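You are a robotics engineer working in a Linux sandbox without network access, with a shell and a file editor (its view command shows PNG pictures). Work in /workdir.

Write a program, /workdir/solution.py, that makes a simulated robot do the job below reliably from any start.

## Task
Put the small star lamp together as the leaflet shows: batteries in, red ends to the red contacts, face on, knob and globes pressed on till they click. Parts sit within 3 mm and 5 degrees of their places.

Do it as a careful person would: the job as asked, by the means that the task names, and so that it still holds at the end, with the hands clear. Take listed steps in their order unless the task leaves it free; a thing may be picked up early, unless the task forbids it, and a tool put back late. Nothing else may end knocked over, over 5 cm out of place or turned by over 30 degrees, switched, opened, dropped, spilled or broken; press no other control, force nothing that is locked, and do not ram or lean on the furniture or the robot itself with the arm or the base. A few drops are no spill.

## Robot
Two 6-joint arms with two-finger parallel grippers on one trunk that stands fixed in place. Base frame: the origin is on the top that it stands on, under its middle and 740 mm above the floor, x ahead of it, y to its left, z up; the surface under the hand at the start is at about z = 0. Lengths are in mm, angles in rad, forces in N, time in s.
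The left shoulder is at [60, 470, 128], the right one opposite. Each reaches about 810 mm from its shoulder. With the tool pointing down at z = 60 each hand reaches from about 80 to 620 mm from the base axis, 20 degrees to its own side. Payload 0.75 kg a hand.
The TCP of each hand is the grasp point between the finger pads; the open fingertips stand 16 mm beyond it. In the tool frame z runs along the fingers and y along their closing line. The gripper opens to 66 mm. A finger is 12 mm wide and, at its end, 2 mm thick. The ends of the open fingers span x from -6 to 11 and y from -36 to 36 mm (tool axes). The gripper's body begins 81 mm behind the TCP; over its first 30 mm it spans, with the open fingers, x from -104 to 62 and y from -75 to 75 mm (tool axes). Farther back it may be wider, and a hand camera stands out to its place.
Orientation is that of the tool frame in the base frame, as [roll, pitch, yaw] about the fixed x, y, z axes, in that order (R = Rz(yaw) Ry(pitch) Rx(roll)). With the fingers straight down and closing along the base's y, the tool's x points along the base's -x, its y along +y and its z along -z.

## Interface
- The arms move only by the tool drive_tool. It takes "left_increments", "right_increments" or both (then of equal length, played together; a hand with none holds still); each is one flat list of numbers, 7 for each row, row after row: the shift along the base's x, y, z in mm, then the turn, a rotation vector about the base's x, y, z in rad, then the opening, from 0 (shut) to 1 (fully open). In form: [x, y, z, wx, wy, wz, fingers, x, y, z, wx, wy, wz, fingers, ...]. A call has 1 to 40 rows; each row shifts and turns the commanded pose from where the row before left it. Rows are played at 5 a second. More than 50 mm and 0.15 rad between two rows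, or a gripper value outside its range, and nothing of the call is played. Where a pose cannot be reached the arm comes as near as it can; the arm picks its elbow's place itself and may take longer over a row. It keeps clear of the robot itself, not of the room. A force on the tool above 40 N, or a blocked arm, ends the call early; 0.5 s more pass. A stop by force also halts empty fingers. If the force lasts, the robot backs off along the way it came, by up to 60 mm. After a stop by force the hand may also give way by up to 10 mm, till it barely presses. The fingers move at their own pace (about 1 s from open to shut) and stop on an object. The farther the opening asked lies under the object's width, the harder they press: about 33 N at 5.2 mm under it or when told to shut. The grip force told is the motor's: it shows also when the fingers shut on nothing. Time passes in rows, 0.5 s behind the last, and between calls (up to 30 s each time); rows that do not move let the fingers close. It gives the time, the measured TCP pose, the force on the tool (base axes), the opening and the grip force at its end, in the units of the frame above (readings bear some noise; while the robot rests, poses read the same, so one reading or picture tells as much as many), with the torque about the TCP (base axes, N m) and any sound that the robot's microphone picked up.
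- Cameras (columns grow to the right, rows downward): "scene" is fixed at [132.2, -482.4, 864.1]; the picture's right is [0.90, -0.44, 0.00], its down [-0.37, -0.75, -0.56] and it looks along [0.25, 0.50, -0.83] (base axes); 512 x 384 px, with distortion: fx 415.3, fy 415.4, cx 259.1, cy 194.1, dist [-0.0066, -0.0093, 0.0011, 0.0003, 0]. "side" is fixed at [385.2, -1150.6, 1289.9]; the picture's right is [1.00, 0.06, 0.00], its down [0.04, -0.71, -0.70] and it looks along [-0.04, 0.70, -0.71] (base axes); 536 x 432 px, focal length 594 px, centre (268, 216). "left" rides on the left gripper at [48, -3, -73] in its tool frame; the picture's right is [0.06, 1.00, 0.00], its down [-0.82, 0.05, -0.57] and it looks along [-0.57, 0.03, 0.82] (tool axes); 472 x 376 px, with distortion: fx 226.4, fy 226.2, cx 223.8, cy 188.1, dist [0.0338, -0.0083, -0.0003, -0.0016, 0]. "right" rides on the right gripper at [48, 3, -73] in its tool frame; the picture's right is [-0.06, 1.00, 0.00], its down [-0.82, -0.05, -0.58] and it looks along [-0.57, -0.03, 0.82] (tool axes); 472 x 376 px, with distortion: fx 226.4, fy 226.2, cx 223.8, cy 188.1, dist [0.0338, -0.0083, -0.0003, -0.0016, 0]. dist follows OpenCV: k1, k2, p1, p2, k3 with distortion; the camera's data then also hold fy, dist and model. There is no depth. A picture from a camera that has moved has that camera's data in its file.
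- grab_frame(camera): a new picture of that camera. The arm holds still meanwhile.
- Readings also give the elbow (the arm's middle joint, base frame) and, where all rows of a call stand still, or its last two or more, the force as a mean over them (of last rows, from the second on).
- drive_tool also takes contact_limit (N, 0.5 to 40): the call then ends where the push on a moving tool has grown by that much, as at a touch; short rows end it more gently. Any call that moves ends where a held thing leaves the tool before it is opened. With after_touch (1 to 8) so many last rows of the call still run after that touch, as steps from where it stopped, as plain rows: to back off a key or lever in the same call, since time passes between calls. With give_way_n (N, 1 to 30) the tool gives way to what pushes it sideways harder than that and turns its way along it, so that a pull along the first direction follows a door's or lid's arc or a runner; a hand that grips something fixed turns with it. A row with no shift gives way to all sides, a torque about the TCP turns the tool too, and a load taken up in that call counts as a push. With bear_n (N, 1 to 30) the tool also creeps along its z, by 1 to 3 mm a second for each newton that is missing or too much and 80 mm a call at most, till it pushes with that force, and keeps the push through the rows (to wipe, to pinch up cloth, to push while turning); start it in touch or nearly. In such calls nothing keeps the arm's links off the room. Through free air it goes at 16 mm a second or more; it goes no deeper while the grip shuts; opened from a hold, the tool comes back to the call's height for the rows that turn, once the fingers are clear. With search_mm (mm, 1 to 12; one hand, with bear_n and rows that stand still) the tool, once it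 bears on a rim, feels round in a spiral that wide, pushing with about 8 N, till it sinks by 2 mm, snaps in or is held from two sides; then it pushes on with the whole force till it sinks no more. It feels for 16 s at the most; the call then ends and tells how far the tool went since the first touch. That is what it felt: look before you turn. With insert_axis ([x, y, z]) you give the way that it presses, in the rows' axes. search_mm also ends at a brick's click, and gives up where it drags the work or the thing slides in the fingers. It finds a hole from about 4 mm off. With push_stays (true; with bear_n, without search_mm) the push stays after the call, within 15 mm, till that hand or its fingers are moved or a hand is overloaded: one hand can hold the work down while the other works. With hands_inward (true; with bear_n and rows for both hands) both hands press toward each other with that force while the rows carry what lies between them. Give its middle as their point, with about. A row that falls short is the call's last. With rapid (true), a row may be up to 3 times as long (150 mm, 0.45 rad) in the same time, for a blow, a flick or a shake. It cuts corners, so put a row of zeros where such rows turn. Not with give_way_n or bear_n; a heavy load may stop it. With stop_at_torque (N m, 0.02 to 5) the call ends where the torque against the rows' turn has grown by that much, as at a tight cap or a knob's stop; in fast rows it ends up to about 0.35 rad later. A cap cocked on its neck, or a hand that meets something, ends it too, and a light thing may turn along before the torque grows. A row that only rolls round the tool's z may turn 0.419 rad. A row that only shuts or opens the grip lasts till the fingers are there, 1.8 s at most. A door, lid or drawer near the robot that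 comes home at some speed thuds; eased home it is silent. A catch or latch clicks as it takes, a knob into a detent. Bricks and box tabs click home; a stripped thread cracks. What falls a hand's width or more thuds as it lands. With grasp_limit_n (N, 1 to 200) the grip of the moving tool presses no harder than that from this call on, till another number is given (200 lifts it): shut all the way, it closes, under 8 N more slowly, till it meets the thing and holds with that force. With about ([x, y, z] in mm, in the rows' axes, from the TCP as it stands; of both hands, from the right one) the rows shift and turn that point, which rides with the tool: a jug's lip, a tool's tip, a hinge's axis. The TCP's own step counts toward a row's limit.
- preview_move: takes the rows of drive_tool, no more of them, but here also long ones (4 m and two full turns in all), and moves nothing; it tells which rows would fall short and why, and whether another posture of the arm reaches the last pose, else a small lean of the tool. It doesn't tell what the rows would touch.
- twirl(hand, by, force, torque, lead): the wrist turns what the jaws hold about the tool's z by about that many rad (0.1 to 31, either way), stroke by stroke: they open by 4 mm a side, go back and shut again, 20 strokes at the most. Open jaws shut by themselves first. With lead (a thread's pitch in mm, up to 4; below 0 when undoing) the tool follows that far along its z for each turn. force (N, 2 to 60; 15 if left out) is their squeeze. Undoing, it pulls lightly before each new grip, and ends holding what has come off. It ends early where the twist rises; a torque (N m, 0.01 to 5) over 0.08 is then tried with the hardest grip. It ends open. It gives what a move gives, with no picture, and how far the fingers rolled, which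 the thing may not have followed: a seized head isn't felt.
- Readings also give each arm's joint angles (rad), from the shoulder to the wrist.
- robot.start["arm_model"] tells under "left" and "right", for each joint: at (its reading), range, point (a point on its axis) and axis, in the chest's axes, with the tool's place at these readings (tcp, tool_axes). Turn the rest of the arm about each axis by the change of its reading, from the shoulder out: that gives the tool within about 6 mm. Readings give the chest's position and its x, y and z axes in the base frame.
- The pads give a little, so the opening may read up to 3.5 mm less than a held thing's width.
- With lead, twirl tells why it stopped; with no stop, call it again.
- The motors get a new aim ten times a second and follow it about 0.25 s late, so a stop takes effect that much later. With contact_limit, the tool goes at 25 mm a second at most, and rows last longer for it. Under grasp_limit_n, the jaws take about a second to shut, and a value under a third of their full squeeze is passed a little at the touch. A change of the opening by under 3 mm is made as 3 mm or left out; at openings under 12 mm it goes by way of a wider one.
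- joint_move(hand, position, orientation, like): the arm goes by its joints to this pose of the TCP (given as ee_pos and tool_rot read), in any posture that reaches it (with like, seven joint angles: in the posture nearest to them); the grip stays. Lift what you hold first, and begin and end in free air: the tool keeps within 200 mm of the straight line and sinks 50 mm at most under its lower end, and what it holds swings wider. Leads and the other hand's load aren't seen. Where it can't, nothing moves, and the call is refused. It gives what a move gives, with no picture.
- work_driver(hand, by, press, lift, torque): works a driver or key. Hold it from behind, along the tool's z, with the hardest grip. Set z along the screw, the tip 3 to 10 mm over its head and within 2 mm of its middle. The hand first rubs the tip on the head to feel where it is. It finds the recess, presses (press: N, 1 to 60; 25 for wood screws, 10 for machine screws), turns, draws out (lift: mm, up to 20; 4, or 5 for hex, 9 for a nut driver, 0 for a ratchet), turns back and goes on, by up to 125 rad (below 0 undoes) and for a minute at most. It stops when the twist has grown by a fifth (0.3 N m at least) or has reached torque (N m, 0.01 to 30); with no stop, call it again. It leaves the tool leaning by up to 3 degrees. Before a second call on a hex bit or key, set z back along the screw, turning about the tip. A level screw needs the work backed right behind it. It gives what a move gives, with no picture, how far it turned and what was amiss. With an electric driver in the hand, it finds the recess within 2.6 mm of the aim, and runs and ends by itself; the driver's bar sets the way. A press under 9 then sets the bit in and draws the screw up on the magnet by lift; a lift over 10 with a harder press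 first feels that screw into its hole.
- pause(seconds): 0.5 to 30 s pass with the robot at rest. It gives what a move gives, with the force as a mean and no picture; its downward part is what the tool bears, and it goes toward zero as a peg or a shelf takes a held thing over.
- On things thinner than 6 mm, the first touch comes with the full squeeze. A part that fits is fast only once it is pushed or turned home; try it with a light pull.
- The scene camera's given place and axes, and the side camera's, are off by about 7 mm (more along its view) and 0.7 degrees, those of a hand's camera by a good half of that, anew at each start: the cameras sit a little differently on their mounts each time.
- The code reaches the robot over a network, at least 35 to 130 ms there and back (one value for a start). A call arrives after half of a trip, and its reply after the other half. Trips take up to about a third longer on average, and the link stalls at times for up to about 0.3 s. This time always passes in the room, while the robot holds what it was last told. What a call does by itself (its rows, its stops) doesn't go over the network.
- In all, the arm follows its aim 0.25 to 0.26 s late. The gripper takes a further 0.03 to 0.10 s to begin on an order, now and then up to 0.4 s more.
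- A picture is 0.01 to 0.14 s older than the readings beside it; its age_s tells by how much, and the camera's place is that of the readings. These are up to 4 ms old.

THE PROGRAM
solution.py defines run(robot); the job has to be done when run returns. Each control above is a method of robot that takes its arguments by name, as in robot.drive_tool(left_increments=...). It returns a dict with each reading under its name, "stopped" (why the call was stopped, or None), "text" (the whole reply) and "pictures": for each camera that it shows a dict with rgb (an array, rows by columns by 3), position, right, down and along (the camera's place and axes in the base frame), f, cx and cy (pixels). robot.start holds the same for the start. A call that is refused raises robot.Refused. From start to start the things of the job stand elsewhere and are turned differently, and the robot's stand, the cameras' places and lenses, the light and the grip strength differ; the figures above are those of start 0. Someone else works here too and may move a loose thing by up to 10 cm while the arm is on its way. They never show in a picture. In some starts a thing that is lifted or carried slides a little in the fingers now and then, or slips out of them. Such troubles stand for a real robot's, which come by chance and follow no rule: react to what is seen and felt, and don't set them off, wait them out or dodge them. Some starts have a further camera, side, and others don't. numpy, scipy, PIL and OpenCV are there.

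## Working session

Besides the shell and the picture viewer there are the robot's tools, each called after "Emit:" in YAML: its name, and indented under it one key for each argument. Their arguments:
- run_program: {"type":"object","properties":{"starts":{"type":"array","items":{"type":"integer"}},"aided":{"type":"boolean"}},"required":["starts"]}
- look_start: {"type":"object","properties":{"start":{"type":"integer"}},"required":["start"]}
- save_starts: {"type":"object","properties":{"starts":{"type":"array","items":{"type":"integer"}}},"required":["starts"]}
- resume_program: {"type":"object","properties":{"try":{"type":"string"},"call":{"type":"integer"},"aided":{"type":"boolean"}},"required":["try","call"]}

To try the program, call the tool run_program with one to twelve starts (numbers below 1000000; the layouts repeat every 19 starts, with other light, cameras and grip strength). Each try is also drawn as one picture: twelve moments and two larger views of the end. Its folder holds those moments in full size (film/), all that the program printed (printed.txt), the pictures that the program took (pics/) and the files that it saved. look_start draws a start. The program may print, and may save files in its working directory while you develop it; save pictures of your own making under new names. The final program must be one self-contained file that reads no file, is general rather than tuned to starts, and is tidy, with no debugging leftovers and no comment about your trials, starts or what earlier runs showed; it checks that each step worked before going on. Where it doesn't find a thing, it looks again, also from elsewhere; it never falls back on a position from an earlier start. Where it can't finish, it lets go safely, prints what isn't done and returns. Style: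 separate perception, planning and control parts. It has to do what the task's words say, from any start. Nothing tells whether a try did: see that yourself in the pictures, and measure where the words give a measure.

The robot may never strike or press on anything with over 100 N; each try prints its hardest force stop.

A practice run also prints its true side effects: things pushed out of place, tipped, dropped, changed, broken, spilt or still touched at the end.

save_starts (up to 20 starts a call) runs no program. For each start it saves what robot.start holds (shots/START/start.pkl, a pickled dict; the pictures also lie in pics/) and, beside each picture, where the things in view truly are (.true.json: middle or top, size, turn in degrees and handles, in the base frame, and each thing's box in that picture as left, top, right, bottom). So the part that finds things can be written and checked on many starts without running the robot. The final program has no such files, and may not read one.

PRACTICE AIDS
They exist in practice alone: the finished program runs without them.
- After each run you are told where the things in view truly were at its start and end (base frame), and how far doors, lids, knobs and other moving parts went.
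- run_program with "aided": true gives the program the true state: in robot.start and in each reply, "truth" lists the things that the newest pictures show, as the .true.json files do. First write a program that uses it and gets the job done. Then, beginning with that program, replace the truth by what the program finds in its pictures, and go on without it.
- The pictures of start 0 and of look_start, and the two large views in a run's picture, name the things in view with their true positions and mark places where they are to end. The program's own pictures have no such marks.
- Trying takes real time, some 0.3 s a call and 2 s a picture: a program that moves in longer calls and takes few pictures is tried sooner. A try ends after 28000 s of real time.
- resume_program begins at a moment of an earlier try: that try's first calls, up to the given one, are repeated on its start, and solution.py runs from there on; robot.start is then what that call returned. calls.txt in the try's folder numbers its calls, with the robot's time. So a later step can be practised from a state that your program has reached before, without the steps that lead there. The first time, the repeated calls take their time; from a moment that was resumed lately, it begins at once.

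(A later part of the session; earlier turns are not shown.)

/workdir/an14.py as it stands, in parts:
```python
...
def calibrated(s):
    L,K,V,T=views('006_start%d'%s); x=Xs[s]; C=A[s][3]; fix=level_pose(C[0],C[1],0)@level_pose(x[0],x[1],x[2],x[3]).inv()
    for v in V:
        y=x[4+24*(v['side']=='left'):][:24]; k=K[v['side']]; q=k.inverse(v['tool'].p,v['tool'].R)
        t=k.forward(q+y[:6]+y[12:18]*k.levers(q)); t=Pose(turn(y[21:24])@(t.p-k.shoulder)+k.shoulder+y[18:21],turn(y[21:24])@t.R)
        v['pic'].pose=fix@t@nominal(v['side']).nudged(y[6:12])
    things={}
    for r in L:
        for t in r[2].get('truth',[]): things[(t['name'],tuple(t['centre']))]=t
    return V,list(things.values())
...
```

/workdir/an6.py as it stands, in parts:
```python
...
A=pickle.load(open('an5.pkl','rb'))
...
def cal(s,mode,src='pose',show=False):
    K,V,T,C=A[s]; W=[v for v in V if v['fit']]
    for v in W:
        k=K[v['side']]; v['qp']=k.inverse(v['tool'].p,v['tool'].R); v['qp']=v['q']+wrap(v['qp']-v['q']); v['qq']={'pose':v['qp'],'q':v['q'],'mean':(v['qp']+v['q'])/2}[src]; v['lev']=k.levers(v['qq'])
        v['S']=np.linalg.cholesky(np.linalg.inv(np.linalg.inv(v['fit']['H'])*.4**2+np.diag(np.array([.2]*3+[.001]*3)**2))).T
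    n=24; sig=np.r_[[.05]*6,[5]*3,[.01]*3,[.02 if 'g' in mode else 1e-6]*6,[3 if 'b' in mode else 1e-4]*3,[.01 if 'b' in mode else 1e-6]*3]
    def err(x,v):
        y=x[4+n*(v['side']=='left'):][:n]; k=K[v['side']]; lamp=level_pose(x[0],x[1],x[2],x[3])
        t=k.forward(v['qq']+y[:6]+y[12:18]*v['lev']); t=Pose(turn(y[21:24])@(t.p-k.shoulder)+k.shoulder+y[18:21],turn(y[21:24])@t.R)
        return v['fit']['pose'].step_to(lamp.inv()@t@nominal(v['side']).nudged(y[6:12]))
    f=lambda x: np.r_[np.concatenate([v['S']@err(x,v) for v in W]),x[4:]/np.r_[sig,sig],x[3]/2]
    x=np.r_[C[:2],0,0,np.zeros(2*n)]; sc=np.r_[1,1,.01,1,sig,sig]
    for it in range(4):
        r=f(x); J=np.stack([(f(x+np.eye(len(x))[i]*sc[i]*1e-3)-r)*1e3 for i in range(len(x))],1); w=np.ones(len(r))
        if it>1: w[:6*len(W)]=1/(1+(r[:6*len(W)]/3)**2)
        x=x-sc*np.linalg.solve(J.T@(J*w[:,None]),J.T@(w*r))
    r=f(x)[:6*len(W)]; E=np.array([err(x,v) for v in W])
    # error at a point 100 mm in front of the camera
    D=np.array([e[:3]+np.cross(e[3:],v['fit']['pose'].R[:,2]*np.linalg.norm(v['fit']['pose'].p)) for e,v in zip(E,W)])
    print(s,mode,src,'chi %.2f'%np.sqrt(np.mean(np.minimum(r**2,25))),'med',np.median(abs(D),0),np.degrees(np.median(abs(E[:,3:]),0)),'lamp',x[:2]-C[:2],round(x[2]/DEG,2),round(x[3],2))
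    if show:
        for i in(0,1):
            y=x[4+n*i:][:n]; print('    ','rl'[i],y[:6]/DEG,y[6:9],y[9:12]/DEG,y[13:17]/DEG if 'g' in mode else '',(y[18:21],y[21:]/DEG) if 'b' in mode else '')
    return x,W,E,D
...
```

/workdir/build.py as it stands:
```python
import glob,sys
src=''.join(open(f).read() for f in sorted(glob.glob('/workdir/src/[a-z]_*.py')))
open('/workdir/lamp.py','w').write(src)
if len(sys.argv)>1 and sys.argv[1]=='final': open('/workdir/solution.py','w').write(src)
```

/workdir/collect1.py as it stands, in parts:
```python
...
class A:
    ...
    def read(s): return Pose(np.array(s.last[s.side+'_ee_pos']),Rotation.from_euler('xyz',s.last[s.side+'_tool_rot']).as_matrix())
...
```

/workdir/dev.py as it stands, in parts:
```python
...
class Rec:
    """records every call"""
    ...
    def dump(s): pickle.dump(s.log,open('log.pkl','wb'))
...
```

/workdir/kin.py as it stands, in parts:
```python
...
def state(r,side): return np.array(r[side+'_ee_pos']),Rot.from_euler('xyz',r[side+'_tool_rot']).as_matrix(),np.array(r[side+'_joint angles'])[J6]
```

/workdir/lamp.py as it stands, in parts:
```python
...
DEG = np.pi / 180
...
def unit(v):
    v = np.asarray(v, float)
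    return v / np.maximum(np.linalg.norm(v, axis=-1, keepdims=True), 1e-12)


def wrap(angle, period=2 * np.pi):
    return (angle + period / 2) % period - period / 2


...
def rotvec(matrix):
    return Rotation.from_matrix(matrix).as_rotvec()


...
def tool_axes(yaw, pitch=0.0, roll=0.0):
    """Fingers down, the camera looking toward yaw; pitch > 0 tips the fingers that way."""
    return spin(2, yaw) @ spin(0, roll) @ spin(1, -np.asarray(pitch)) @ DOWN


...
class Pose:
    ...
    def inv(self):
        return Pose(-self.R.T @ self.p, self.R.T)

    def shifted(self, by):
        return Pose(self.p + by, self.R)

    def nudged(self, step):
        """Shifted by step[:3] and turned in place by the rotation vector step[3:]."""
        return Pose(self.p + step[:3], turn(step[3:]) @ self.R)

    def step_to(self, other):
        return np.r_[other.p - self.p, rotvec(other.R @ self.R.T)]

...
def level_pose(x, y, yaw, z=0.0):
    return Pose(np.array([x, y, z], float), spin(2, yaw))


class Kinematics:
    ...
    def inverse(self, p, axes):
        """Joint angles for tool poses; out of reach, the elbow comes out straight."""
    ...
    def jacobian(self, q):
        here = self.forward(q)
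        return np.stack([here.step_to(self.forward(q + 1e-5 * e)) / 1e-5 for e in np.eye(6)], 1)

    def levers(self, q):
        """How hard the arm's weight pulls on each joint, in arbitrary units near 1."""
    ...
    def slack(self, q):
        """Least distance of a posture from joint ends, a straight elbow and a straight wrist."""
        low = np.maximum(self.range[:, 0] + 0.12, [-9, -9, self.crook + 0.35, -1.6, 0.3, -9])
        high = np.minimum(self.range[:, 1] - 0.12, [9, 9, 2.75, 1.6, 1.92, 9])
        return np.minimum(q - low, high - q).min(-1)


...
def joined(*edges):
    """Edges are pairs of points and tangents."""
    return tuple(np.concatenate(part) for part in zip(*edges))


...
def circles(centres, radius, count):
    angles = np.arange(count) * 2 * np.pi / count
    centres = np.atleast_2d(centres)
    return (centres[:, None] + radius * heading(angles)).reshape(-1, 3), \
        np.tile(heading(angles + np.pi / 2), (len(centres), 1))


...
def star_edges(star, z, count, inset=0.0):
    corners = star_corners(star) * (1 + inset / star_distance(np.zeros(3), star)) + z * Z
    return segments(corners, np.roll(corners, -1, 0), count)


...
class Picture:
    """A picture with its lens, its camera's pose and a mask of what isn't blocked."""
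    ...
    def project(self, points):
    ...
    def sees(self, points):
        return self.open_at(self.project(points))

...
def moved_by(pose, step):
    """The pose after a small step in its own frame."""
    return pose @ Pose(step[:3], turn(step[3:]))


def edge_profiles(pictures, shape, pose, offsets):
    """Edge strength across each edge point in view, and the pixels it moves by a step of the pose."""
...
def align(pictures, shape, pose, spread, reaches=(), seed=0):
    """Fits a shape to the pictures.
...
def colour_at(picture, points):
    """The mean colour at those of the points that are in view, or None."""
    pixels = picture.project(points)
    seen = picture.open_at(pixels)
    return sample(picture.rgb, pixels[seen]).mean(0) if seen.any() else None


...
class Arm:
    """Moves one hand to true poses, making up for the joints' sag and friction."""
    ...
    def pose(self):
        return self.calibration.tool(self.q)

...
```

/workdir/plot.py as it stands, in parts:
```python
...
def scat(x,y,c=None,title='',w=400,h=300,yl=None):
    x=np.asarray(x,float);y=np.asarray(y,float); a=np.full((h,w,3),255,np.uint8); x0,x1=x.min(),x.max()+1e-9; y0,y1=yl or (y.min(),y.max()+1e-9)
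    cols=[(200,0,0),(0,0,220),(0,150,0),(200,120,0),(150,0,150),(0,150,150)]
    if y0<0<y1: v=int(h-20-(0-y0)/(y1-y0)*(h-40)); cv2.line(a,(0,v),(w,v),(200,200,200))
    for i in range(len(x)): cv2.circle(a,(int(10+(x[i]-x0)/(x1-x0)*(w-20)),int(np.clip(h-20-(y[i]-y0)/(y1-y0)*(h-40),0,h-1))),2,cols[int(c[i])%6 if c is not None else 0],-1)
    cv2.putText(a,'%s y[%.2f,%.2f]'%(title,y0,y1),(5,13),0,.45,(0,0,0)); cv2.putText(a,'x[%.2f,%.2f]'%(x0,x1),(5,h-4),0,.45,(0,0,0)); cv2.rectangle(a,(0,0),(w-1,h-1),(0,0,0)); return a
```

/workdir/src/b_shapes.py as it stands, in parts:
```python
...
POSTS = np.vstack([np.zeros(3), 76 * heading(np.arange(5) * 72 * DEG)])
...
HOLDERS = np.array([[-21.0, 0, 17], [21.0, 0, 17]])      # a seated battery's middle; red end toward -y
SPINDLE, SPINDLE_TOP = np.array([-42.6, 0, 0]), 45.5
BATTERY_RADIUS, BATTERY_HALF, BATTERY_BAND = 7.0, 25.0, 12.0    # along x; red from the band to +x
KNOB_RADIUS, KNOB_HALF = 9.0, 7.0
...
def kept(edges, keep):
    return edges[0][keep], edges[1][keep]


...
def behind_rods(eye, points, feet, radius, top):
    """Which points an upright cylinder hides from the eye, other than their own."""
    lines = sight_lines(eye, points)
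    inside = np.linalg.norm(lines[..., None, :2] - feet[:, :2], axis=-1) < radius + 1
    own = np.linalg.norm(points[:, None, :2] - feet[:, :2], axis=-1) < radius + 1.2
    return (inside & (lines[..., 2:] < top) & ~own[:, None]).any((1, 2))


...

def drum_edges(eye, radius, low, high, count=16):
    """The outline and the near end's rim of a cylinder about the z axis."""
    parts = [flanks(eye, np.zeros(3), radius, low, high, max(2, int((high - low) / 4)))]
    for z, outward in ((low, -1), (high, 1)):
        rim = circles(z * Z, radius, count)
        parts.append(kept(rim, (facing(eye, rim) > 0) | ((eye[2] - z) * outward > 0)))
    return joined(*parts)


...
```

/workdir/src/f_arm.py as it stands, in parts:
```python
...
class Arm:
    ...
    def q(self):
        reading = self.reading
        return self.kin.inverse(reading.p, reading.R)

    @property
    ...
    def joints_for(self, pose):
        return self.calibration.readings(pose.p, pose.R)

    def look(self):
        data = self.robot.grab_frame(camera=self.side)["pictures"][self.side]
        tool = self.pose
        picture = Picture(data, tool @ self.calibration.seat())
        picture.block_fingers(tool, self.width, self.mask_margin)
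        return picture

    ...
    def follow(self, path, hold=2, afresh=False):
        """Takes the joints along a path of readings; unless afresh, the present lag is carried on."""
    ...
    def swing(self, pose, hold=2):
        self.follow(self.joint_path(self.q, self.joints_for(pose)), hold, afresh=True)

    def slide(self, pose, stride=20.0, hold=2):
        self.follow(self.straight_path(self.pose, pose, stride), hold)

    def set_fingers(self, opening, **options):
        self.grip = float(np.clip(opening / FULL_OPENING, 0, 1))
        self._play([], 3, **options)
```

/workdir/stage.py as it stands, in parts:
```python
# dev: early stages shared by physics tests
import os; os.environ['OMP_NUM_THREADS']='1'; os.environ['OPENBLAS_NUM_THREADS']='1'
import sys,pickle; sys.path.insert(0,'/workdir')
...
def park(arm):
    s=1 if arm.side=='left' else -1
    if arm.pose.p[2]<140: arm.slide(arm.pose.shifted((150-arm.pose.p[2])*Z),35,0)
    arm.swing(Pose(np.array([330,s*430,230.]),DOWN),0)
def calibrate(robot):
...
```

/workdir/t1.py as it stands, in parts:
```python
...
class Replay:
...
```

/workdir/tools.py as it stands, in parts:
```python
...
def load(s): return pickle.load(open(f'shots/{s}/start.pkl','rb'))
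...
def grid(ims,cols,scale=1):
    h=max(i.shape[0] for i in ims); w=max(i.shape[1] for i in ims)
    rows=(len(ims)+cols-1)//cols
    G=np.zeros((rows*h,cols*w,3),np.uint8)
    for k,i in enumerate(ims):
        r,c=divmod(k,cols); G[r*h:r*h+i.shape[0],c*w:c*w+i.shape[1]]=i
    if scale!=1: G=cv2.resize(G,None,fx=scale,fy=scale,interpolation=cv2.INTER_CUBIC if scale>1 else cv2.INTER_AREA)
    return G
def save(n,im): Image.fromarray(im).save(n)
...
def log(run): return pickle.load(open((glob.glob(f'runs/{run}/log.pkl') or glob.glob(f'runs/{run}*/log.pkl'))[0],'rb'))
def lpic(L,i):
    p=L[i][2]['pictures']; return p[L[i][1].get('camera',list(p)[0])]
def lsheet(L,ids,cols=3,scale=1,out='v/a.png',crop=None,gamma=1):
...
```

```bash
cd /workdir && cat > t3.py <<'EOF'
from t1 import *; from plot import *
D=[]
for run in sys.argv[1:] if (sys:=__import__('sys')) else []:
    L=log(run); a=Arm(Replay(L),'right'); aim=a.aim; q0=a.q; c0=a.kin.inverse(aim.p,aim.R)
    for i,(n,k,r) in enumerate(L):
        if n!='drive_tool' or 'right_increments' not in k: continue
        rows=np.reshape(k['right_increments'],(-1,7))
        for row in rows: aim=aim.nudged(row[:6])
        a.reply=r; q=a.q; c=a.kin.inverse(aim.p,aim.R); lv=a.kin.levers(q); u=c-q+a.SAG*lv; u0=c0-q0+a.SAG*lv
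        if len(rows)<6: D.append(np.array([(c-q0+a.SAG*lv)/DEG,(q-q0)/DEG,u/DEG,u0/DEG,(c-c0)/DEG]))
        q0,c0=q,c
D=np.array(D); P=[]
for j in range(3): P.append(scat(np.clip(D[:,0,j],-2,2),D[:,1,j],D[:,4,j]>0,'j%d move vs spring'%(j+1),530,330,(-1.5,1.5)))
for j in range(3): P.append(scat(np.clip(D[:,1,j],-2,2),D[:,2,j],D[:,4,j]>0,'j%d rest offset vs move'%(j+1),530,330))
for j in range(3,6): P.append(scat(np.clip(D[:,0,j],-2,2),D[:,1,j],D[:,4,j]>0,'j%d move vs spring'%(j+1),530,330,(-1.5,1.5)))
save('v/a.png',grid(P,3))
EOF
python3 t3.py 007_start0
```

```text
(no output)
```

View /workdir/v/a.png

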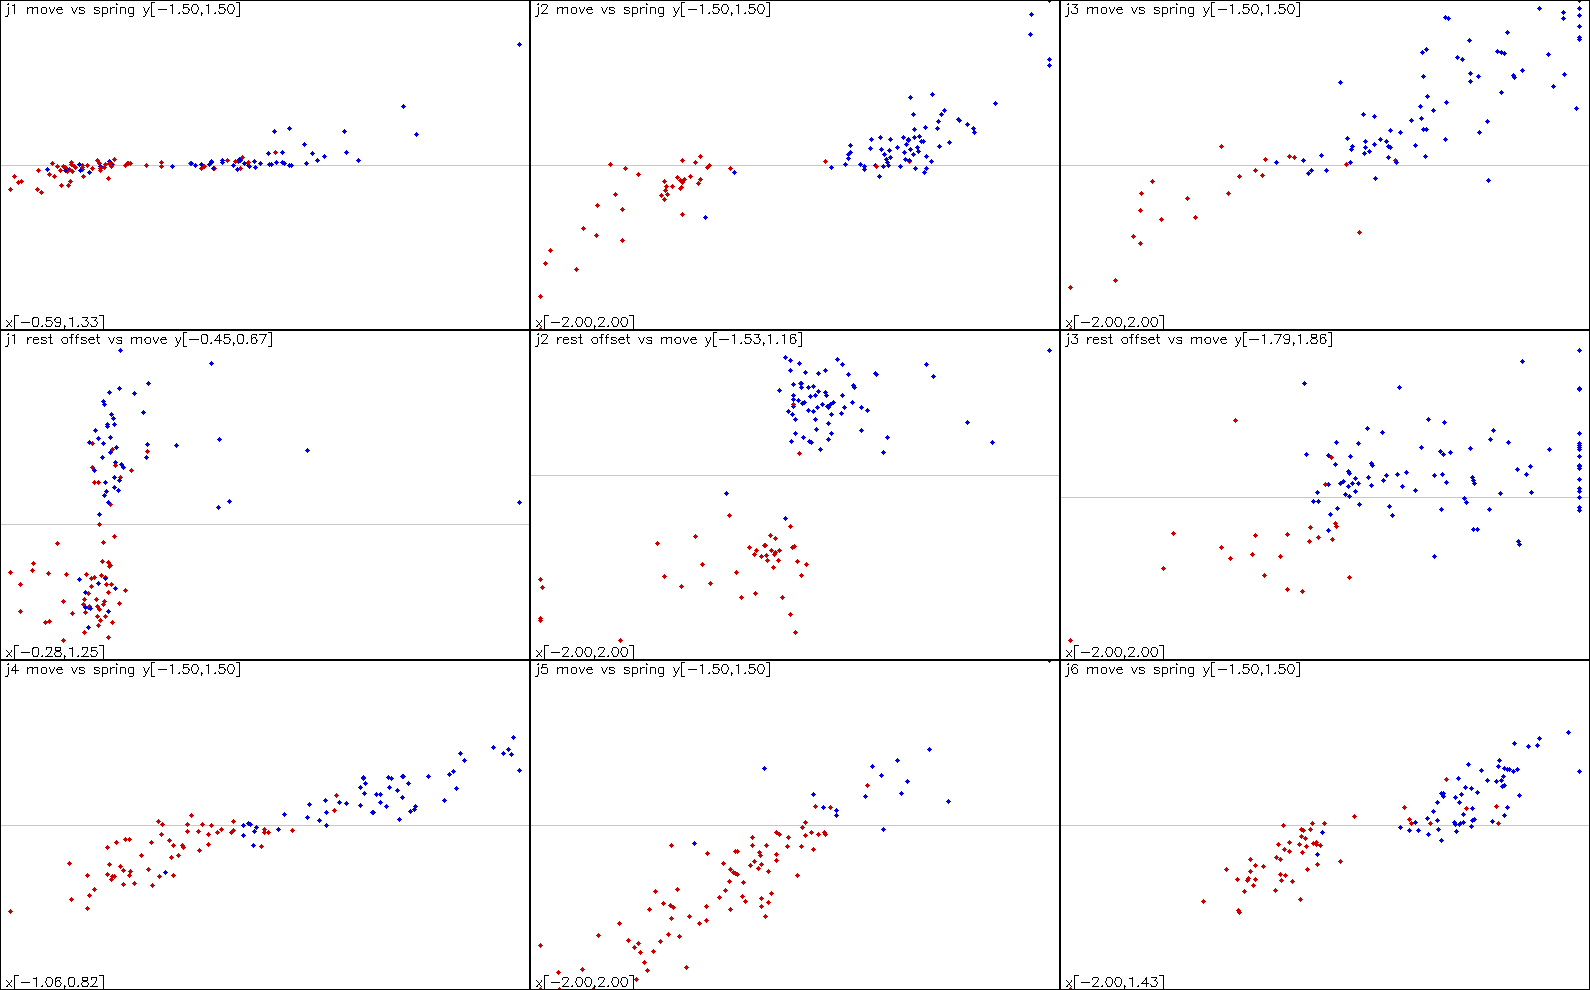

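```bash
cd /workdir && cat > t4.py <<'EOF'
from an6 import *
for side in('right','left'):
    Q=[];P=[];E=[]
    for s in A:
        K,V,T,C=A[s]
        for v in V:
            if v['side']==side: Q.append(v['q']); P.append(K[side].inverse(v['tool'].p,v['tool'].R))
    Q=np.array(Q);P=np.array(P)
    for j in range(6):
        b=np.polyfit(Q[:,j],P[:,j],1); print(side,j,np.round(b,4).tolist(),round(np.std(P[:,j]-np.polyval(b,Q[:,j]))/DEG,3))
L=log('006_start0'); m=L[0][2]['arm_model']
for k in m['left']: print(k,np.array(m['left'][k]).round(3).tolist(),'\n  R',np.array(m['right'][k]).round(3).tolist())
EOF
python3 t4.py
```

```text
right 0 [1.0, 0.0] 0.045
right 1 [0.9996, 0.0001] 0.071
right 2 [0.9994, 0.0006] 0.104
right 3 [0.9999, -0.0002] 0.06
right 4 [0.9985, 0.0023] 0.081
right 5 [1.0001, 0.0008] 0.056
left 0 [-1.0, 0.0001] 0.05
left 1 [0.9997, 0.0001] 0.053
left 2 [0.9997, 0.0004] 0.07
left 3 [-1.0006, 0.0001] 0.059
left 4 [0.9995, 0.0008] 0.07
left 5 [-1.0001, -0.0005] 0.071
at [1.105, 0.597, 0.0, 0.745, 0.002, 1.823, 1.097] 
  R [0.861, 0.031, 0.0, 1.352, 0.002, 1.778, 0.857]
range [[-3.054, 3.054], [-1.815, 1.222], [0.0, 0.0], [0.035, 3.107], [-3.054, 3.054], [-1.833, 2.199], [-3.054, 3.054]] 
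  R [[-3.054, 3.054], [-1.815, 1.222], [0.0, 0.0], [0.035, 3.107], [-3.054, 3.054], [-1.833, 2.199], [-3.054, 3.054]]
point [[60.0, 470.0, -48.0], [60.0, 470.0, 0.0], [60.0, 470.0, 0.0], [157.9, 275.4, 214.7], [245.5, 101.4, 260.1], [289.3, 14.4, 282.8], [288.0, 16.5, 178.1]] 
  R [[60.0, -470.0, -48.0], [60.0, -470.0, 0.0], [60.0, -470.0, 0.0], [104.8, -417.9, 298.1], [232.8, -268.9, 335.6], [296.8, -194.3, 354.3], [295.3, -195.7, 249.6]]
axis [[0.0, 0.0, -1.0], [0.893, 0.45, 0.0], [0.0, 0.0, 0.0], [0.893, 0.45, 0.0], [-0.438, 0.87, -0.227], [0.893, 0.449, -0.002], [0.012, -0.02, 1.0]] 
  R [[0.0, 0.0, 1.0], [-0.759, 0.652, 0.0], [0.0, 0.0, 0.0], [-0.759, 0.652, 0.0], [0.64, 0.745, 0.187], [-0.759, 0.651, 0.002], [-0.014, -0.013, -1.0]]Traceback (most recent call last):
  File "/workdir/t4.py", line 12, in <module>
    for k in m['left']: print(k,np.array(m['left'][k]).round(3).tolist(),'\n  R',np.array(m['right'][k]).round(3).tolist())
                                ~~~~~~~~~~~~~~~~~~~~~~~~~~~~^^^
numpy._core._exceptions._UFuncOutputCastingError: Cannot cast ufunc 'multiply' output from dtype('float64') to dtype('bool') with casting rule 'same_kind'
```

```bash
cd /workdir && python3 - <<'EOF'
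s=open('an6.py').read()
s=s.replace("v['qp']=v['q']+wrap(v['qp']-v['q']); v['qq']={'pose':v['qp'],'q':v['q'],'mean':(v['qp']+v['q'])/2}[src]",
"qj=v['q']*([1]*6 if v['side']=='right' else [-1,1,1,-1,1,-1]); J=k.jacobian(qj)/np.r_[[.3]*3,[.001]*3][:,None]; Wt=np.eye(6)/(src*DEG)**2 if not isinstance(src,str) else 0; v['qq']=v['qp'] if src=='pose' else qj if src=='q' else qj+np.linalg.solve(J.T@J+Wt,J.T@J@wrap(v['qp']-qj))")
open('an6.py','w').write(s)
EOF
python3 - <<'EOF'
import sys; sys.path.insert(0,'/workdir')
import os; os.chdir('/workdir')
from an6 import *
for s in(1,5,6,13,17):
    for src in('pose','q',.03,.015): cal(s,'gb',src)
EOF
```

```text
1 gb pose chi 0.83 med [0.07 0.15 0.16] [0.09 0.06 0.03] lamp [-0.89 -1.49] 0.23 0.26
1 gb q chi 1.09 med [0.15 0.2  0.38] [0.1  0.06 0.04] lamp [-0.2  -1.38] 0.19 0.39
1 gb 0.03 chi 0.88 med [0.11 0.15 0.24] [0.1  0.05 0.04] lamp [-0.45 -1.47] 0.21 0.33
1 gb 0.015 chi 0.98 med [0.16 0.19 0.29] [0.1  0.05 0.04] lamp [-0.3  -1.43] 0.2 0.37
5 gb pose chi 0.80 med [0.14 0.08 0.17] [0.08 0.07 0.03] lamp [ 3.18 -1.25] 0.11 0.1
5 gb q chi 1.01 med [0.25 0.15 0.28] [0.07 0.09 0.03] lamp [ 3.46 -1.36] 0.14 0.05
5 gb 0.03 chi 0.79 med [0.11 0.12 0.1 ] [0.07 0.09 0.03] lamp [ 3.3  -1.29] 0.12 0.06
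5 gb 0.015 chi 0.89 med [0.19 0.14 0.16] [0.07 0.09 0.03] lamp [ 3.39 -1.34] 0.13 0.05
6 gb pose chi 0.76 med [0.17 0.09 0.14] [0.07 0.06 0.02] lamp [0.82 2.53] 0.68 -0.17
6 gb q chi 1.04 med [0.22 0.14 0.27] [0.08 0.07 0.05] lamp [0.42 2.2 ] 0.68 -0.06
6 gb 0.03 chi 0.80 med [0.16 0.11 0.16] [0.07 0.07 0.03] lamp [0.61 2.3 ] 0.69 -0.12
6 gb 0.015 chi 0.91 med [0.2  0.11 0.2 ] [0.08 0.07 0.04] lamp [0.49 2.24] 0.69 -0.08
13 gb pose chi 0.72 med [0.08 0.13 0.13] [0.06 0.08 0.04] lamp [-2.92  0.54] 0.28 -0.19
13 gb q chi 1.02 med [0.2  0.18 0.3 ] [0.06 0.08 0.03] lamp [-2.39  0.73] 0.25 -0.12
13 gb 0.03 chi 0.78 med [0.14 0.11 0.16] [0.04 0.07 0.03] lamp [-2.54  0.57] 0.26 -0.15
13 gb 0.015 chi 0.90 med [0.17 0.16 0.21] [0.05 0.07 0.03] lamp [-2.46  0.67] 0.25 -0.13
17 gb pose chi 0.73 med [0.12 0.12 0.12] [0.05 0.06 0.03] lamp [-0.72 -1.62] 0.19 0.32
17 gb q chi 1.02 med [0.23 0.16 0.23] [0.04 0.07 0.03] lamp [-0.74 -1.79] 0.18 0.09
17 gb 0.03 chi 0.77 med [0.12 0.11 0.15] [0.05 0.06 0.02] lamp [-0.8  -1.61] 0.19 0.11
17 gb 0.015 chi 0.89 med [0.19 0.14 0.15] [0.04 0.07 0.02] lamp [-0.77 -1.71] 0.19 0.09
```

```bash
cd /workdir && cat > an16.py <<'EOF'
from an14 import *
ims=[]
for s in [0,1,15,18]:
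    V,TH=calibrated(s); t=[t for t in TH if t['name']=='star face plate'][0]; print(t['centre'],t.get('turn'),t)
    for v in [v for v in V if v['i']>93][:8:2]:
        pic=v['pic']; c=pic.project(np.array([t['centre']],float))[0].astype(int); x=int(np.clip(c[0]-130,0,212)); y=int(np.clip(c[1]-110,0,156))
        ims.append(cv2.resize((255*(pic.rgb[y:y+220,x:x+260]/255)**.8).astype(np.uint8),None,fx=1.54,fy=1.54,interpolation=cv2.INTER_CUBIC))
save('v/a.png',grid(ims,4))
EOF
python3 an16.py
```

```text
[348.0, 253.0, 10.0] None {'name': 'star face plate', 'centre': [348.0, 253.0, 10.0], 'size': [251.0, 239.0, 20.0], 'yaw': -54.0, 'tilt': 0, 'foot_top_z': [0.0, 20.0]}
[318.0, 358.0, 10.0] None {'name': 'star face plate', 'centre': [318.0, 358.0, 10.0], 'size': [251.0, 239.0, 20.0], 'yaw': 164.0, 'tilt': 0, 'foot_top_z': [0.0, 20.0]}
[268.0, 314.0, 10.0] None {'name': 'star face plate', 'centre': [268.0, 314.0, 10.0], 'size': [251.0, 239.0, 20.0], 'yaw': 0.0, 'tilt': 0, 'foot_top_z': [0.0, 20.0]}
[324.0, 253.0, 10.0] None {'name': 'star face plate', 'centre': [324.0, 253.0, 10.0], 'size': [251.0, 239.0, 20.0], 'yaw': -56.0, 'tilt': 0, 'foot_top_z': [0.0, 20.0]}
```

View /workdir/v/a.png

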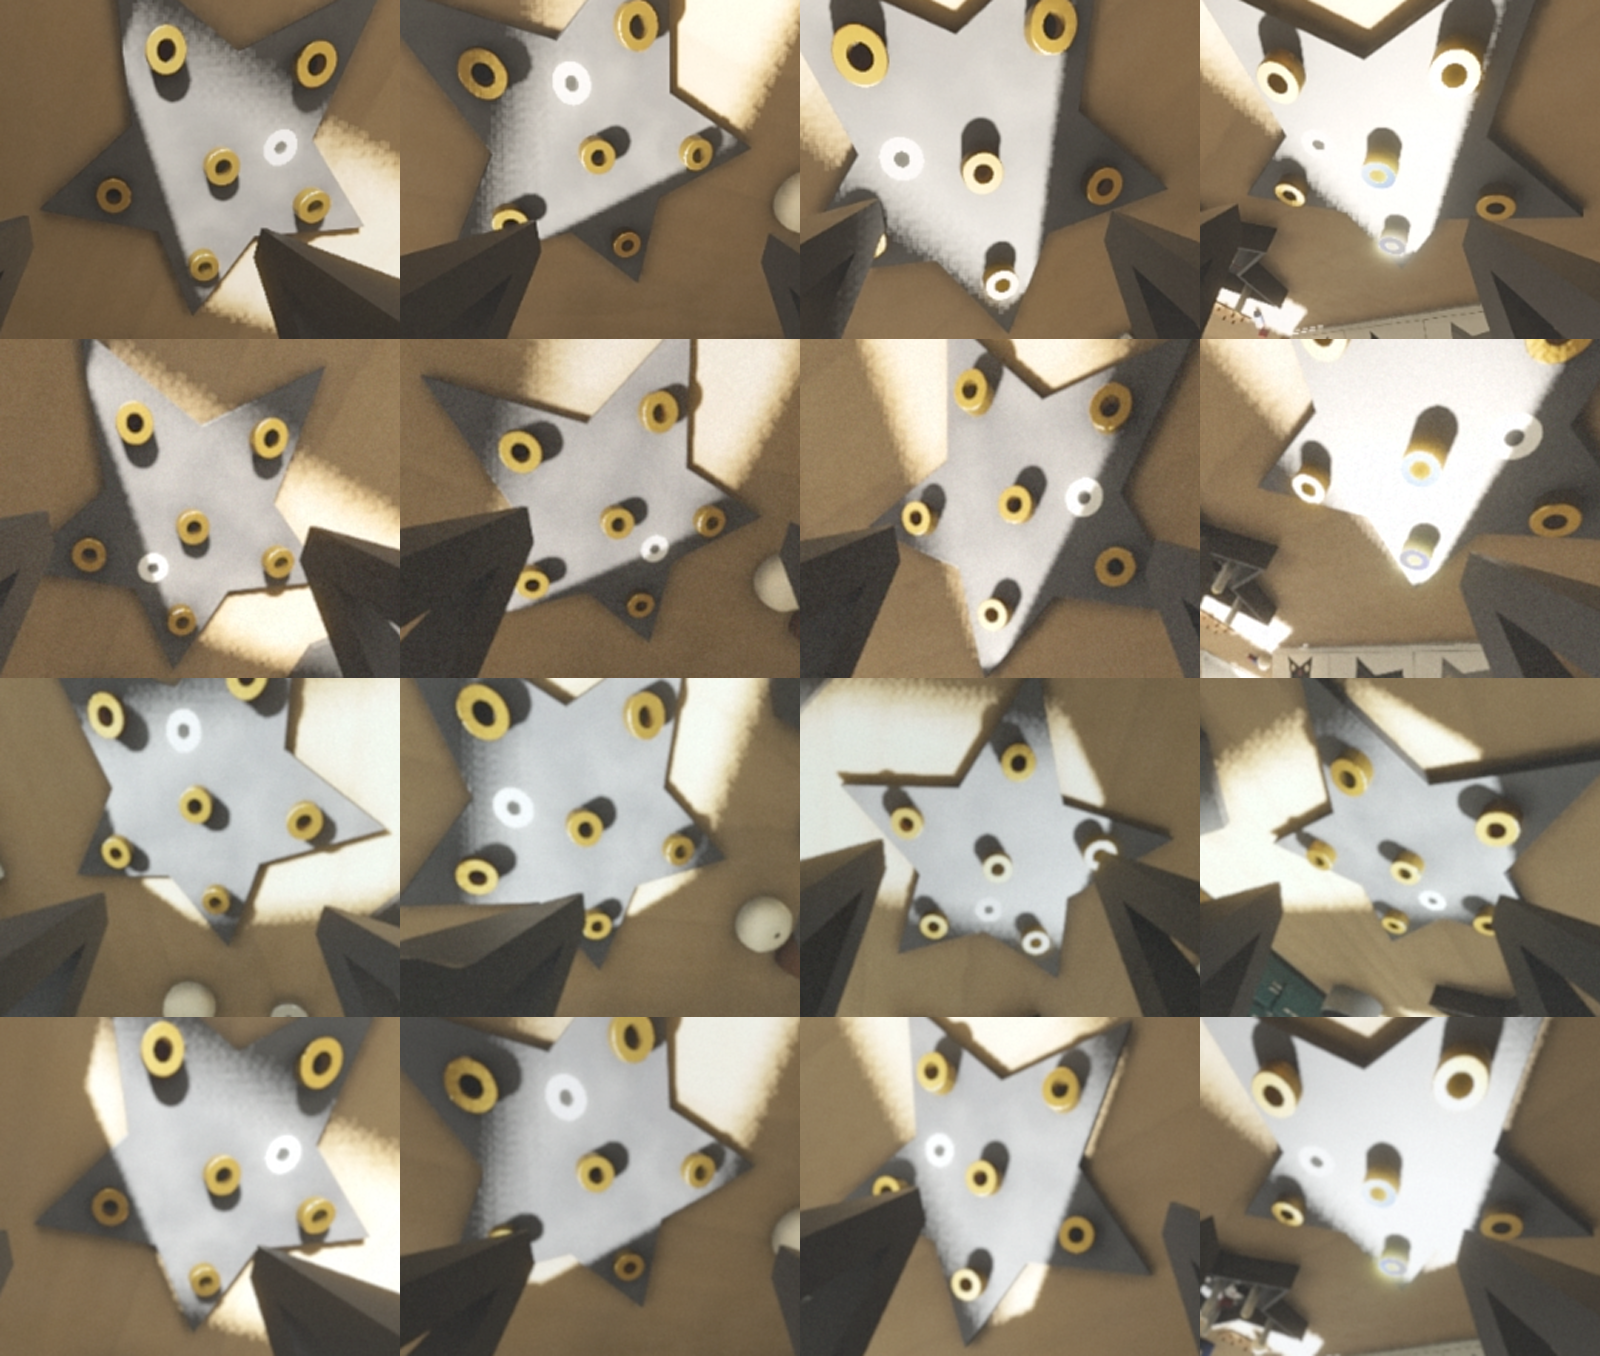

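```bash
cd /workdir && cat > an17.py <<'EOF'
import os; os.environ['OMP_NUM_THREADS']='1'; os.environ['OPENBLAS_NUM_THREADS']='1'
import an14; from lamp import *; from tools import *
np.set_printoptions(precision=2,suppress=True,linewidth=200)
def mk(g):
    R,r,H,co,ci,ct,rx,ro,ri=g
    def shape(eye):
        rim=star_edges((R,r),H,12)
        return joined(rim,circles(POSTS+ct*Z,co,12),circles(POSTS+ct*Z,ci,8),circles(np.array([rx,0,H]),ro,12),circles(np.array([rx,0,H]),ri,8))
    return shape
for s in [0,1,5,15,18]:
    V,TH=an14.calibrated(s); t=[t for t in TH if t['name']=='star face plate'][0]; L=log('006_start%d'%s)
    pics=[]
    for v in V:
        if v['i']>93: p=Picture(lpic(L,v['i']),Pose(v['pic'].pose.p,v['pic'].pose.R)); p.free*=v['pic'].free; pics.append(p)
    yaw=(t['yaw']+90)*DEG; pose=level_pose(*t['centre'][:2],yaw)@level_pose(-12.6,0,0)
    g=np.array([132,64,9,10,5,20,-42.6,9.5,3.5])
    f=align(pics,mk(g),pose,[3,3,.5,.002,.002,.03],(8,4)); pose=f.pose
    for it,reach in enumerate([4,3,2,2,1.5,1.5]):
        off=np.arange(-reach,reach+.1,.25); J=[];y=[];w=[]
        for p in pics:
            P,T=mk(g)(0); ok=p.sees(pose(P)); st,mo=edge_profiles([p],mk(g),pose,off); j=(st*np.exp(-(off/reach)**2*.7)).argmax(1); u=p.project(pose(P[ok])); n=unit(p.project(pose(P[ok]+.1*T[ok]))-u)[:,::-1]*[1,-1]
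            Jg=np.stack([((p.project(pose(mk(g+.01*e)(0)[0][ok]))-u)*n).sum(1)/.01 for e in np.eye(9)],1); J.append(np.c_[Jg,mo[:,[0,1,5]]]); y.append(off[j]); w.append(st.max(1)>.04)
        J=np.vstack(J);y=np.concatenate(y);w0=np.concatenate(w); d=np.zeros(12)
        for k in range(4): w=w0/(1+((J@d-y)/(reach/3))**2); d=np.linalg.solve(J.T@(J*w[:,None]),J.T@(w*y))
        g=g+d[:9]; pose=moved_by(pose,np.r_[d[9:11],0,0,0,d[11]])
    print(s,g,round(f.share,2),round(align(pics,mk(g),pose,[3,3,.5,.002,.002,.03]).share,2),pose.p)
EOF
python3 an17.py
```

```text
0 [132.09  64.41   8.32  11.15   5.6   20.21 -42.96  11.67   4.04] 0.51 0.84 [337.71 244.99  -0.52]
1 [131.87  64.72   8.15  11.28   5.56  19.92 -43.07  11.63   4.14] 0.5 0.83 [321.18 370.54  -0.35]
5 [131.39  64.63   8.54  11.25   5.58  20.51 -43.15  11.68   4.01] 0.56 0.88 [273.91 348.93  -0.79]
15 [132.51  64.76   8.37  11.16   5.52  20.43 -42.87  11.67   3.85] 0.49 0.68 [267.56 300.11  -0.1 ]
18 [132.09  64.48   8.4   11.21   5.53  20.33 -43.    11.74   3.96] 0.5 0.8 [314.03 245.41  -0.94]
```

```bash
cd /workdir && python3 - <<'EOF'
s=open('src/b_shapes.py').read()
s=s.replace("SPINDLE, SPINDLE_TOP = np.array([-42.6, 0, 0]), 45.5\n","""SPINDLE, SPINDLE_TOP = np.array([-43.0, 0, 0]), 45.5
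FACE_STAR, FACE_TOP = (132.0, 64.6), 8.3
COLLAR_RADIUS, COLLAR_BORE, COLLAR_TOP = 11.2, 5.55, 20.2
RING_RADIUS, RING_BORE = 11.7, 4.0
""")
s=s.replace('''def drum_edges(''','''def face_shape(eye):
    """The edges of the face plate's upper side; its frame is that of the plate lying on the table."""
    flat = joined(star_edges(FACE_STAR, FACE_TOP, 12), circles(SPINDLE + FACE_TOP * Z, RING_RADIUS, 12),
                  circles(SPINDLE + FACE_TOP * Z, RING_BORE, 6))
    return joined(kept(flat, ~behind_rods(eye, flat[0], POSTS, COLLAR_RADIUS, COLLAR_TOP)),
                  circles(POSTS + COLLAR_TOP * Z, COLLAR_RADIUS, 12), circles(POSTS + COLLAR_TOP * Z, COLLAR_BORE, 8))


def drum_edges(''')
open('src/b_shapes.py','w').write(s)
s=open('src/f_arm.py').read()
s=s.replace('''        reading = self.reading
        return self.kin.inverse(reading.p, reading.R)
''','''        """The joint readings, blended from the pose reading and the joints' own."""
        reading = self.reading
        by_pose = self.kin.inverse(reading.p, reading.R)
        own = np.delete(self.reply[self.side + "_joint angles"], 2)
        own = np.where(np.abs(own - by_pose) < np.abs(own + by_pose), own, -own)
        scaled = self.kin.jacobian(by_pose) / np.repeat([0.13, 0.1 * DEG], 3)[:, None]
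        trust = np.eye(6) / (0.04 * DEG) ** 2
        return by_pose + np.linalg.solve(scaled.T @ scaled + trust, trust @ wrap(own - by_pose))
''')
s=s.replace('''    def set_fingers(''','''    def settle(self, pose, across=0.6, along=1.5, tries=5):
        """Corrects the position until it is this near across and along the vertical."""
        for _ in range(tries):
            miss = self.pose.step_to(pose)
            if np.hypot(*miss[:2]) < across and abs(miss[2]) < along and np.linalg.norm(miss[3:]) < 0.7 * DEG:
                return
            self.follow([self.joints_for(pose)], 3)

    def set_fingers(''')
open('src/f_arm.py','w').write(s)
EOF
python3 build.py; cat >> stage.py <<'EOF'
def truths(robot):
    out={}
    for r in robot.log:
        for t in r[2].get('truth',[]): out[(t['name'],tuple(np.round(np.array(t['centre'])/8)))]=t
    return list(out.values())
def now(robot,name):
    for r in robot.log[::-1]:
        if 'truth' in r[2]: return [(t['centre'],t['yaw'],t['tilt']) for t in r[2]['truth'] if t['name']==name]
def checkpoint(robot,name,**state):
    arms=state['arms']
    for a in arms.values(): a.robot=None
    pickle.dump(state,open(name+'.pkl','wb'))
    for a in arms.values(): a.robot=robot
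    print('checkpoint',name,len(robot.log)-1)
def restore(robot,path):
    st=pickle.load(open(path,'rb'))
    for a in st['arms'].values(): a.robot=robot
    return st
def extra(arm):
    known=('time_s','left_','right_','chest','left joints','right joints','truth')
    return [l[:200] for l in arm.reply['text'].split('\n') if l and not l.startswith(known)]
def grip_pose(point,axes,depth):
    "tool pose with this point between the pads, depth behind the fingertips"
    return Pose(point-axes@np.array([3.5,0,16.4-depth]),axes)
def best_yaw(arm,point,yaws,pitch=0):
    return max(yaws,key=lambda y: min(arm.kin.slack(arm.joints_for(Pose(point+dz*Z,tool_axes(y,pitch)))) for dz in(0,80))-.02*abs(arm.joints_for(Pose(point,tool_axes(y,pitch)))[5]))
def over(arm,P,h=125):
    if arm.pose.p[2]<h-8: arm.slide(arm.pose.shifted((h-arm.pose.p[2])*Z),30,0)
    arm.swing(P.shifted((h-P.p[2])*Z),2)
def say(tag,arm,P=None):
    print(len(arm.robot.log)-1,tag,'' if P is None else P.step_to(arm.pose)[:3],'F',arm.force,'w',arm.width,arm.reply[arm.side+'_gripper_force'],extra(arm))
EOF
cat > solution.py <<'EOF'
import sys; sys.path.insert(0,'/workdir')
from stage import *
def run(robot):
    robot=Rec(robot)
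    try: main(robot)
    finally: robot.dump()
def main(robot):
    arms,case=calibrate(robot); TH=truths(robot); checkpoint(robot,'cal',arms=arms,case=case,TH=TH)
    a=arms['right']; tc=np.array([t for t in TH if t['name']=='star lamp case'][0]['centre'])*[1,1,0]-12*X; fix=case@level_pose(*tc[:2],0).inv()
    for t,seat in zip([t for t in TH if t['name']=='battery'],HOLDERS):
        b=fix@level_pose(*t['centre'][:2],t['yaw']*DEG,7)
        yaw=best_yaw(a,b.p,[b.yaw+np.pi/2,b.yaw-np.pi/2]); G=grip_pose(b.p,tool_axes(yaw),1); over(a,G); p1=a.look()
        a.slide(G.shifted(45*Z)); p2=a.look()
        fs=[align([p1,p2],battery_shape,b@level_pose(0,0,k*np.pi),[4,4,.7,1e-3,.01,.1],(12,6)) for k in(0,1)]
        red=lambda f:(lambda c:c[0]-c[2])(colour_at(p2,f.pose(np.array([[19,0,7.]])))); f=max(fs,key=red); print('battery',round(f.share,2),f.pose.p-b.p,round(wrap(f.pose.yaw-b.yaw)/DEG,1)); b=f.pose
        G=grip_pose(b.p,tool_axes(yaw+wrap(b.yaw+np.pi/2-yaw,np.pi)),1); a.slide(G.shifted(10*Z)); a.slide(G); a.settle(G,along=.7); say('at',a,G); a.look()
        a.set_fingers(0); say('shut',a,G); held=a.pose.inv()@b; a.look()
        a.slide(G.shifted(40*Z)); p=a.look(); f=align([p],battery_shape,a.pose@held,[3,2,1.5,1e-3,.05,.08],(10,5)); h2=a.pose.inv()@f.pose; print('held',held.p,h2.p,rotvec(held.R.T@h2.R)/DEG,round(f.share,2),a.width); held=h2
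        S=case@level_pose(*seat[:2],-np.pi/2,seat[2]); T=S@held.inv(); over(a,T); p=a.look()
        f=align([p],case_shape,case,[2,2,.3,.002,.002,.01],(4,)); print('case',f.pose.p-case.p,round(f.share,2),f.count)
        a.slide(T.shifted(25*Z)); a.slide(T.shifted(14*Z)); a.settle(T.shifted(14*Z)); say('hover',a,T); a.look()
        for dz in(10,7,5): a.slide(T.shifted(dz*Z)); say('down',a,T)
        a.look(); a.set_fingers(60); say('open',a,T); a.slide(T.shifted(50*Z)); a.look(); print(now(robot,'battery'))
        a.set_fingers(66); over(a,T)
    park(a); checkpoint(robot,'bat',arms=arms,case=case,TH=TH)
EOF
```

```text
(no output)
```

Emit:
run_program:
  starts: [0]
  aided: true

```text
start 0: the program ran to its end; ended at 187 s after 109 calls; force stops 0; side effects: none; picture: runs/008_start0/film.png
truly, at the start (base frame, mm): star face plate middle [348.0, 253.0, 10.0], turned -54.0 degrees; battery middle [199.0, -268.0, 7.0], turned -57.0 degrees; battery middle [467.0, -183.0, 7.0], turned -55.0 degrees; lamp globe middle [282.0, -191.0, 13.0], turned 32.0 degrees; lamp globe middle [340.0, -265.0, 13.0], turned 9.0 degrees; lamp globe middle [119.0, -220.0, 13.0], turned -68.0 degrees; lamp globe middle [566.0, -246.0, 13.0], turned 72.0 degrees; lamp globe middle [255.0, -293.0, 13.0], turned 26.0 degrees; lamp globe middle [364.0, -188.0, 13.0], turned -162.0 degrees; dimmer knob middle [515.0, -256.0, 7.0], turned -99.0 degrees; star lamp case middle [315.0, -30.0, 29.0], turned -90.0 degrees; cinnamon tin middle [308.0, -385.0, 43.0], turned -124.0 degrees; cloves tin middle [228.0, -385.0, 43.0], turned -56.0 degrees; battery card middle [426.0, -255.0, 6.0], turned -90.0 degrees; poppy seeds tin middle [388.0, -385.0,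 43.0], turned -107.0 degrees; leaflet middle [631.0, 20.0, 133.0], turned -90.0 degrees
truly, at the end (base frame, mm): star face plate middle [348.0, 253.0, 10.0], turned -54.0 degrees; battery middle [282.0, -31.0, 23.0], turned -91.0 degrees; battery middle [323.0, -31.0, 24.0], turned -90.0 degrees; lamp globe middle [282.0, -191.0, 13.0], turned 32.0 degrees; lamp globe middle [340.0, -265.0, 13.0], turned 9.0 degrees; lamp globe middle [119.0, -220.0, 13.0], turned -68.0 degrees; lamp globe middle [566.0, -246.0, 13.0], turned 72.0 degrees; lamp globe middle [255.0, -293.0, 13.0], turned 26.0 degrees; lamp globe middle [364.0, -188.0, 13.0], turned -162.0 degrees; dimmer knob middle [515.0, -256.0, 7.0], turned -99.0 degrees; mace tin middle [308.0, -465.0, 43.0], turned -90.0 degrees; cinnamon tin middle [308.0, -385.0, 43.0], turned -124.0 degrees; thyme tin middle [388.0, -465.0, 43.0], turned -73.0 degrees; poppy seeds tin middle [388.0, -385.0, 43.0], turned -107.0 degrees; salt mill head middle [323.0, 455.0, 20.0], turned 90.0 degrees; paprika tin middle [228.0, -465.0, 43.0], turned -107.0 degrees
right [82, 91, 87, 88, 85, 83, 84, 86, 81] 98 [ 0.   0.1 -0.7] miss 1.4 [310.3 -28.4   0. ] 0.2
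left [82, 80, 91, 86, 84, 84, 81, 90, 84] 96 [ 0.3  0.1 -0.5] miss 1.3 [308.4 -26.5   0. ] 0.5
checkpoint cal 42
battery 0.71 [-0.9  1.4  0.1] -0.3
53 at [1.  0.9 0. ] F [-1.   0.1 -3.1] w 66.0 0.0 []
55 shut [2.6 1.5 1.3] F [-0.1  1.  -0.5] w 48.8 32.9 []
held [ 6.6  0.1 16.6] [ 5.9  0.9 16.7] [-0.   0.2  0.4] 0.89 48.8
case [-0.2 -0.4 -0.1] 0.8 210
64 hover [-0.   0.  13.9] F [-3.  -7.  -0.3] w 48.8 33.5 []
66 down [-1.2  0.6 10.5] F [-0.2 -0.6  1.4] w 48.8 33.3 []
67 down [0.6 1.3 7.9] F [0.3 1.  1.6] w 48.8 33.0 []
68 down [-0.3 -0.1  5.2] F [-0.6 -0.2  3. ] w 48.8 33.1 []
70 open [ 0.  -1.4  4.8] F [-1.6 -3.   4.1] w 59.6 0.2 []
[([282.0, -30.0, 23.0], -91.0, 0), ([467.0, -183.0, 7.0], -55.0, 0)]
battery 0.67 [-0.6  0.2 -0. ] 0.1
86 at [-0.3 -0.3 -0.3] F [-5.2 -3.9  0.5] w 65.8 0.0 []
88 shut [-0.2 -0.9 -0.5] F [-5.6 -4.   0.2] w 48.8 32.9 []
held [ 2.7  0.6 14.9] [ 2.6  0.7 15.8] [-0.  -0.5 -0.3] 1.0 48.8
case [-0.5 -0.5  0. ] 0.82 219
96 hover [ 0.5  0.3 13.4] F [1.1 0.9 1.6] w 48.8 33.0 []
98 down [-1.7 -0.3  9.5] F [-0.1 -0.5  1.3] w 48.8 33.0 []
99 down [ 0.3 -0.3  5.8] F [1.2 1.7 1.8] w 48.8 32.9 []
100 down [-1.3  0.6  6.5] F [-2.8 -4.5  0.7] w 48.8 33.1 []
102 open [-1.1  1.   6.8] F [-4.4 -5.7  0.2] w 59.8 0.0 []
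[([282.0, -31.0, 23.0], -91.0, 0), ([323.0, -31.0, 24.0], -90.0, 1)]
checkpoint bat 109
```

```bash
cd /workdir && python3 -c "
from tools import *
L=log('008_start0')
ids=[i for i,(n,k,r) in enumerate(L) if n=='grab_frame' and i>50]
print(ids)
lsheet(L,[54,56,58,65,69,72,87,91,97,101,104][:12] if 0 else [i for i in ids if i not in(61,76,78,93)][:12],4,1.3,'v/a.png',crop=(70,20,380,270),gamma=.8)
"
```

```text
[54, 56, 58, 61, 65, 69, 72, 77, 79, 87, 89, 91, 94, 97, 101, 104]
```

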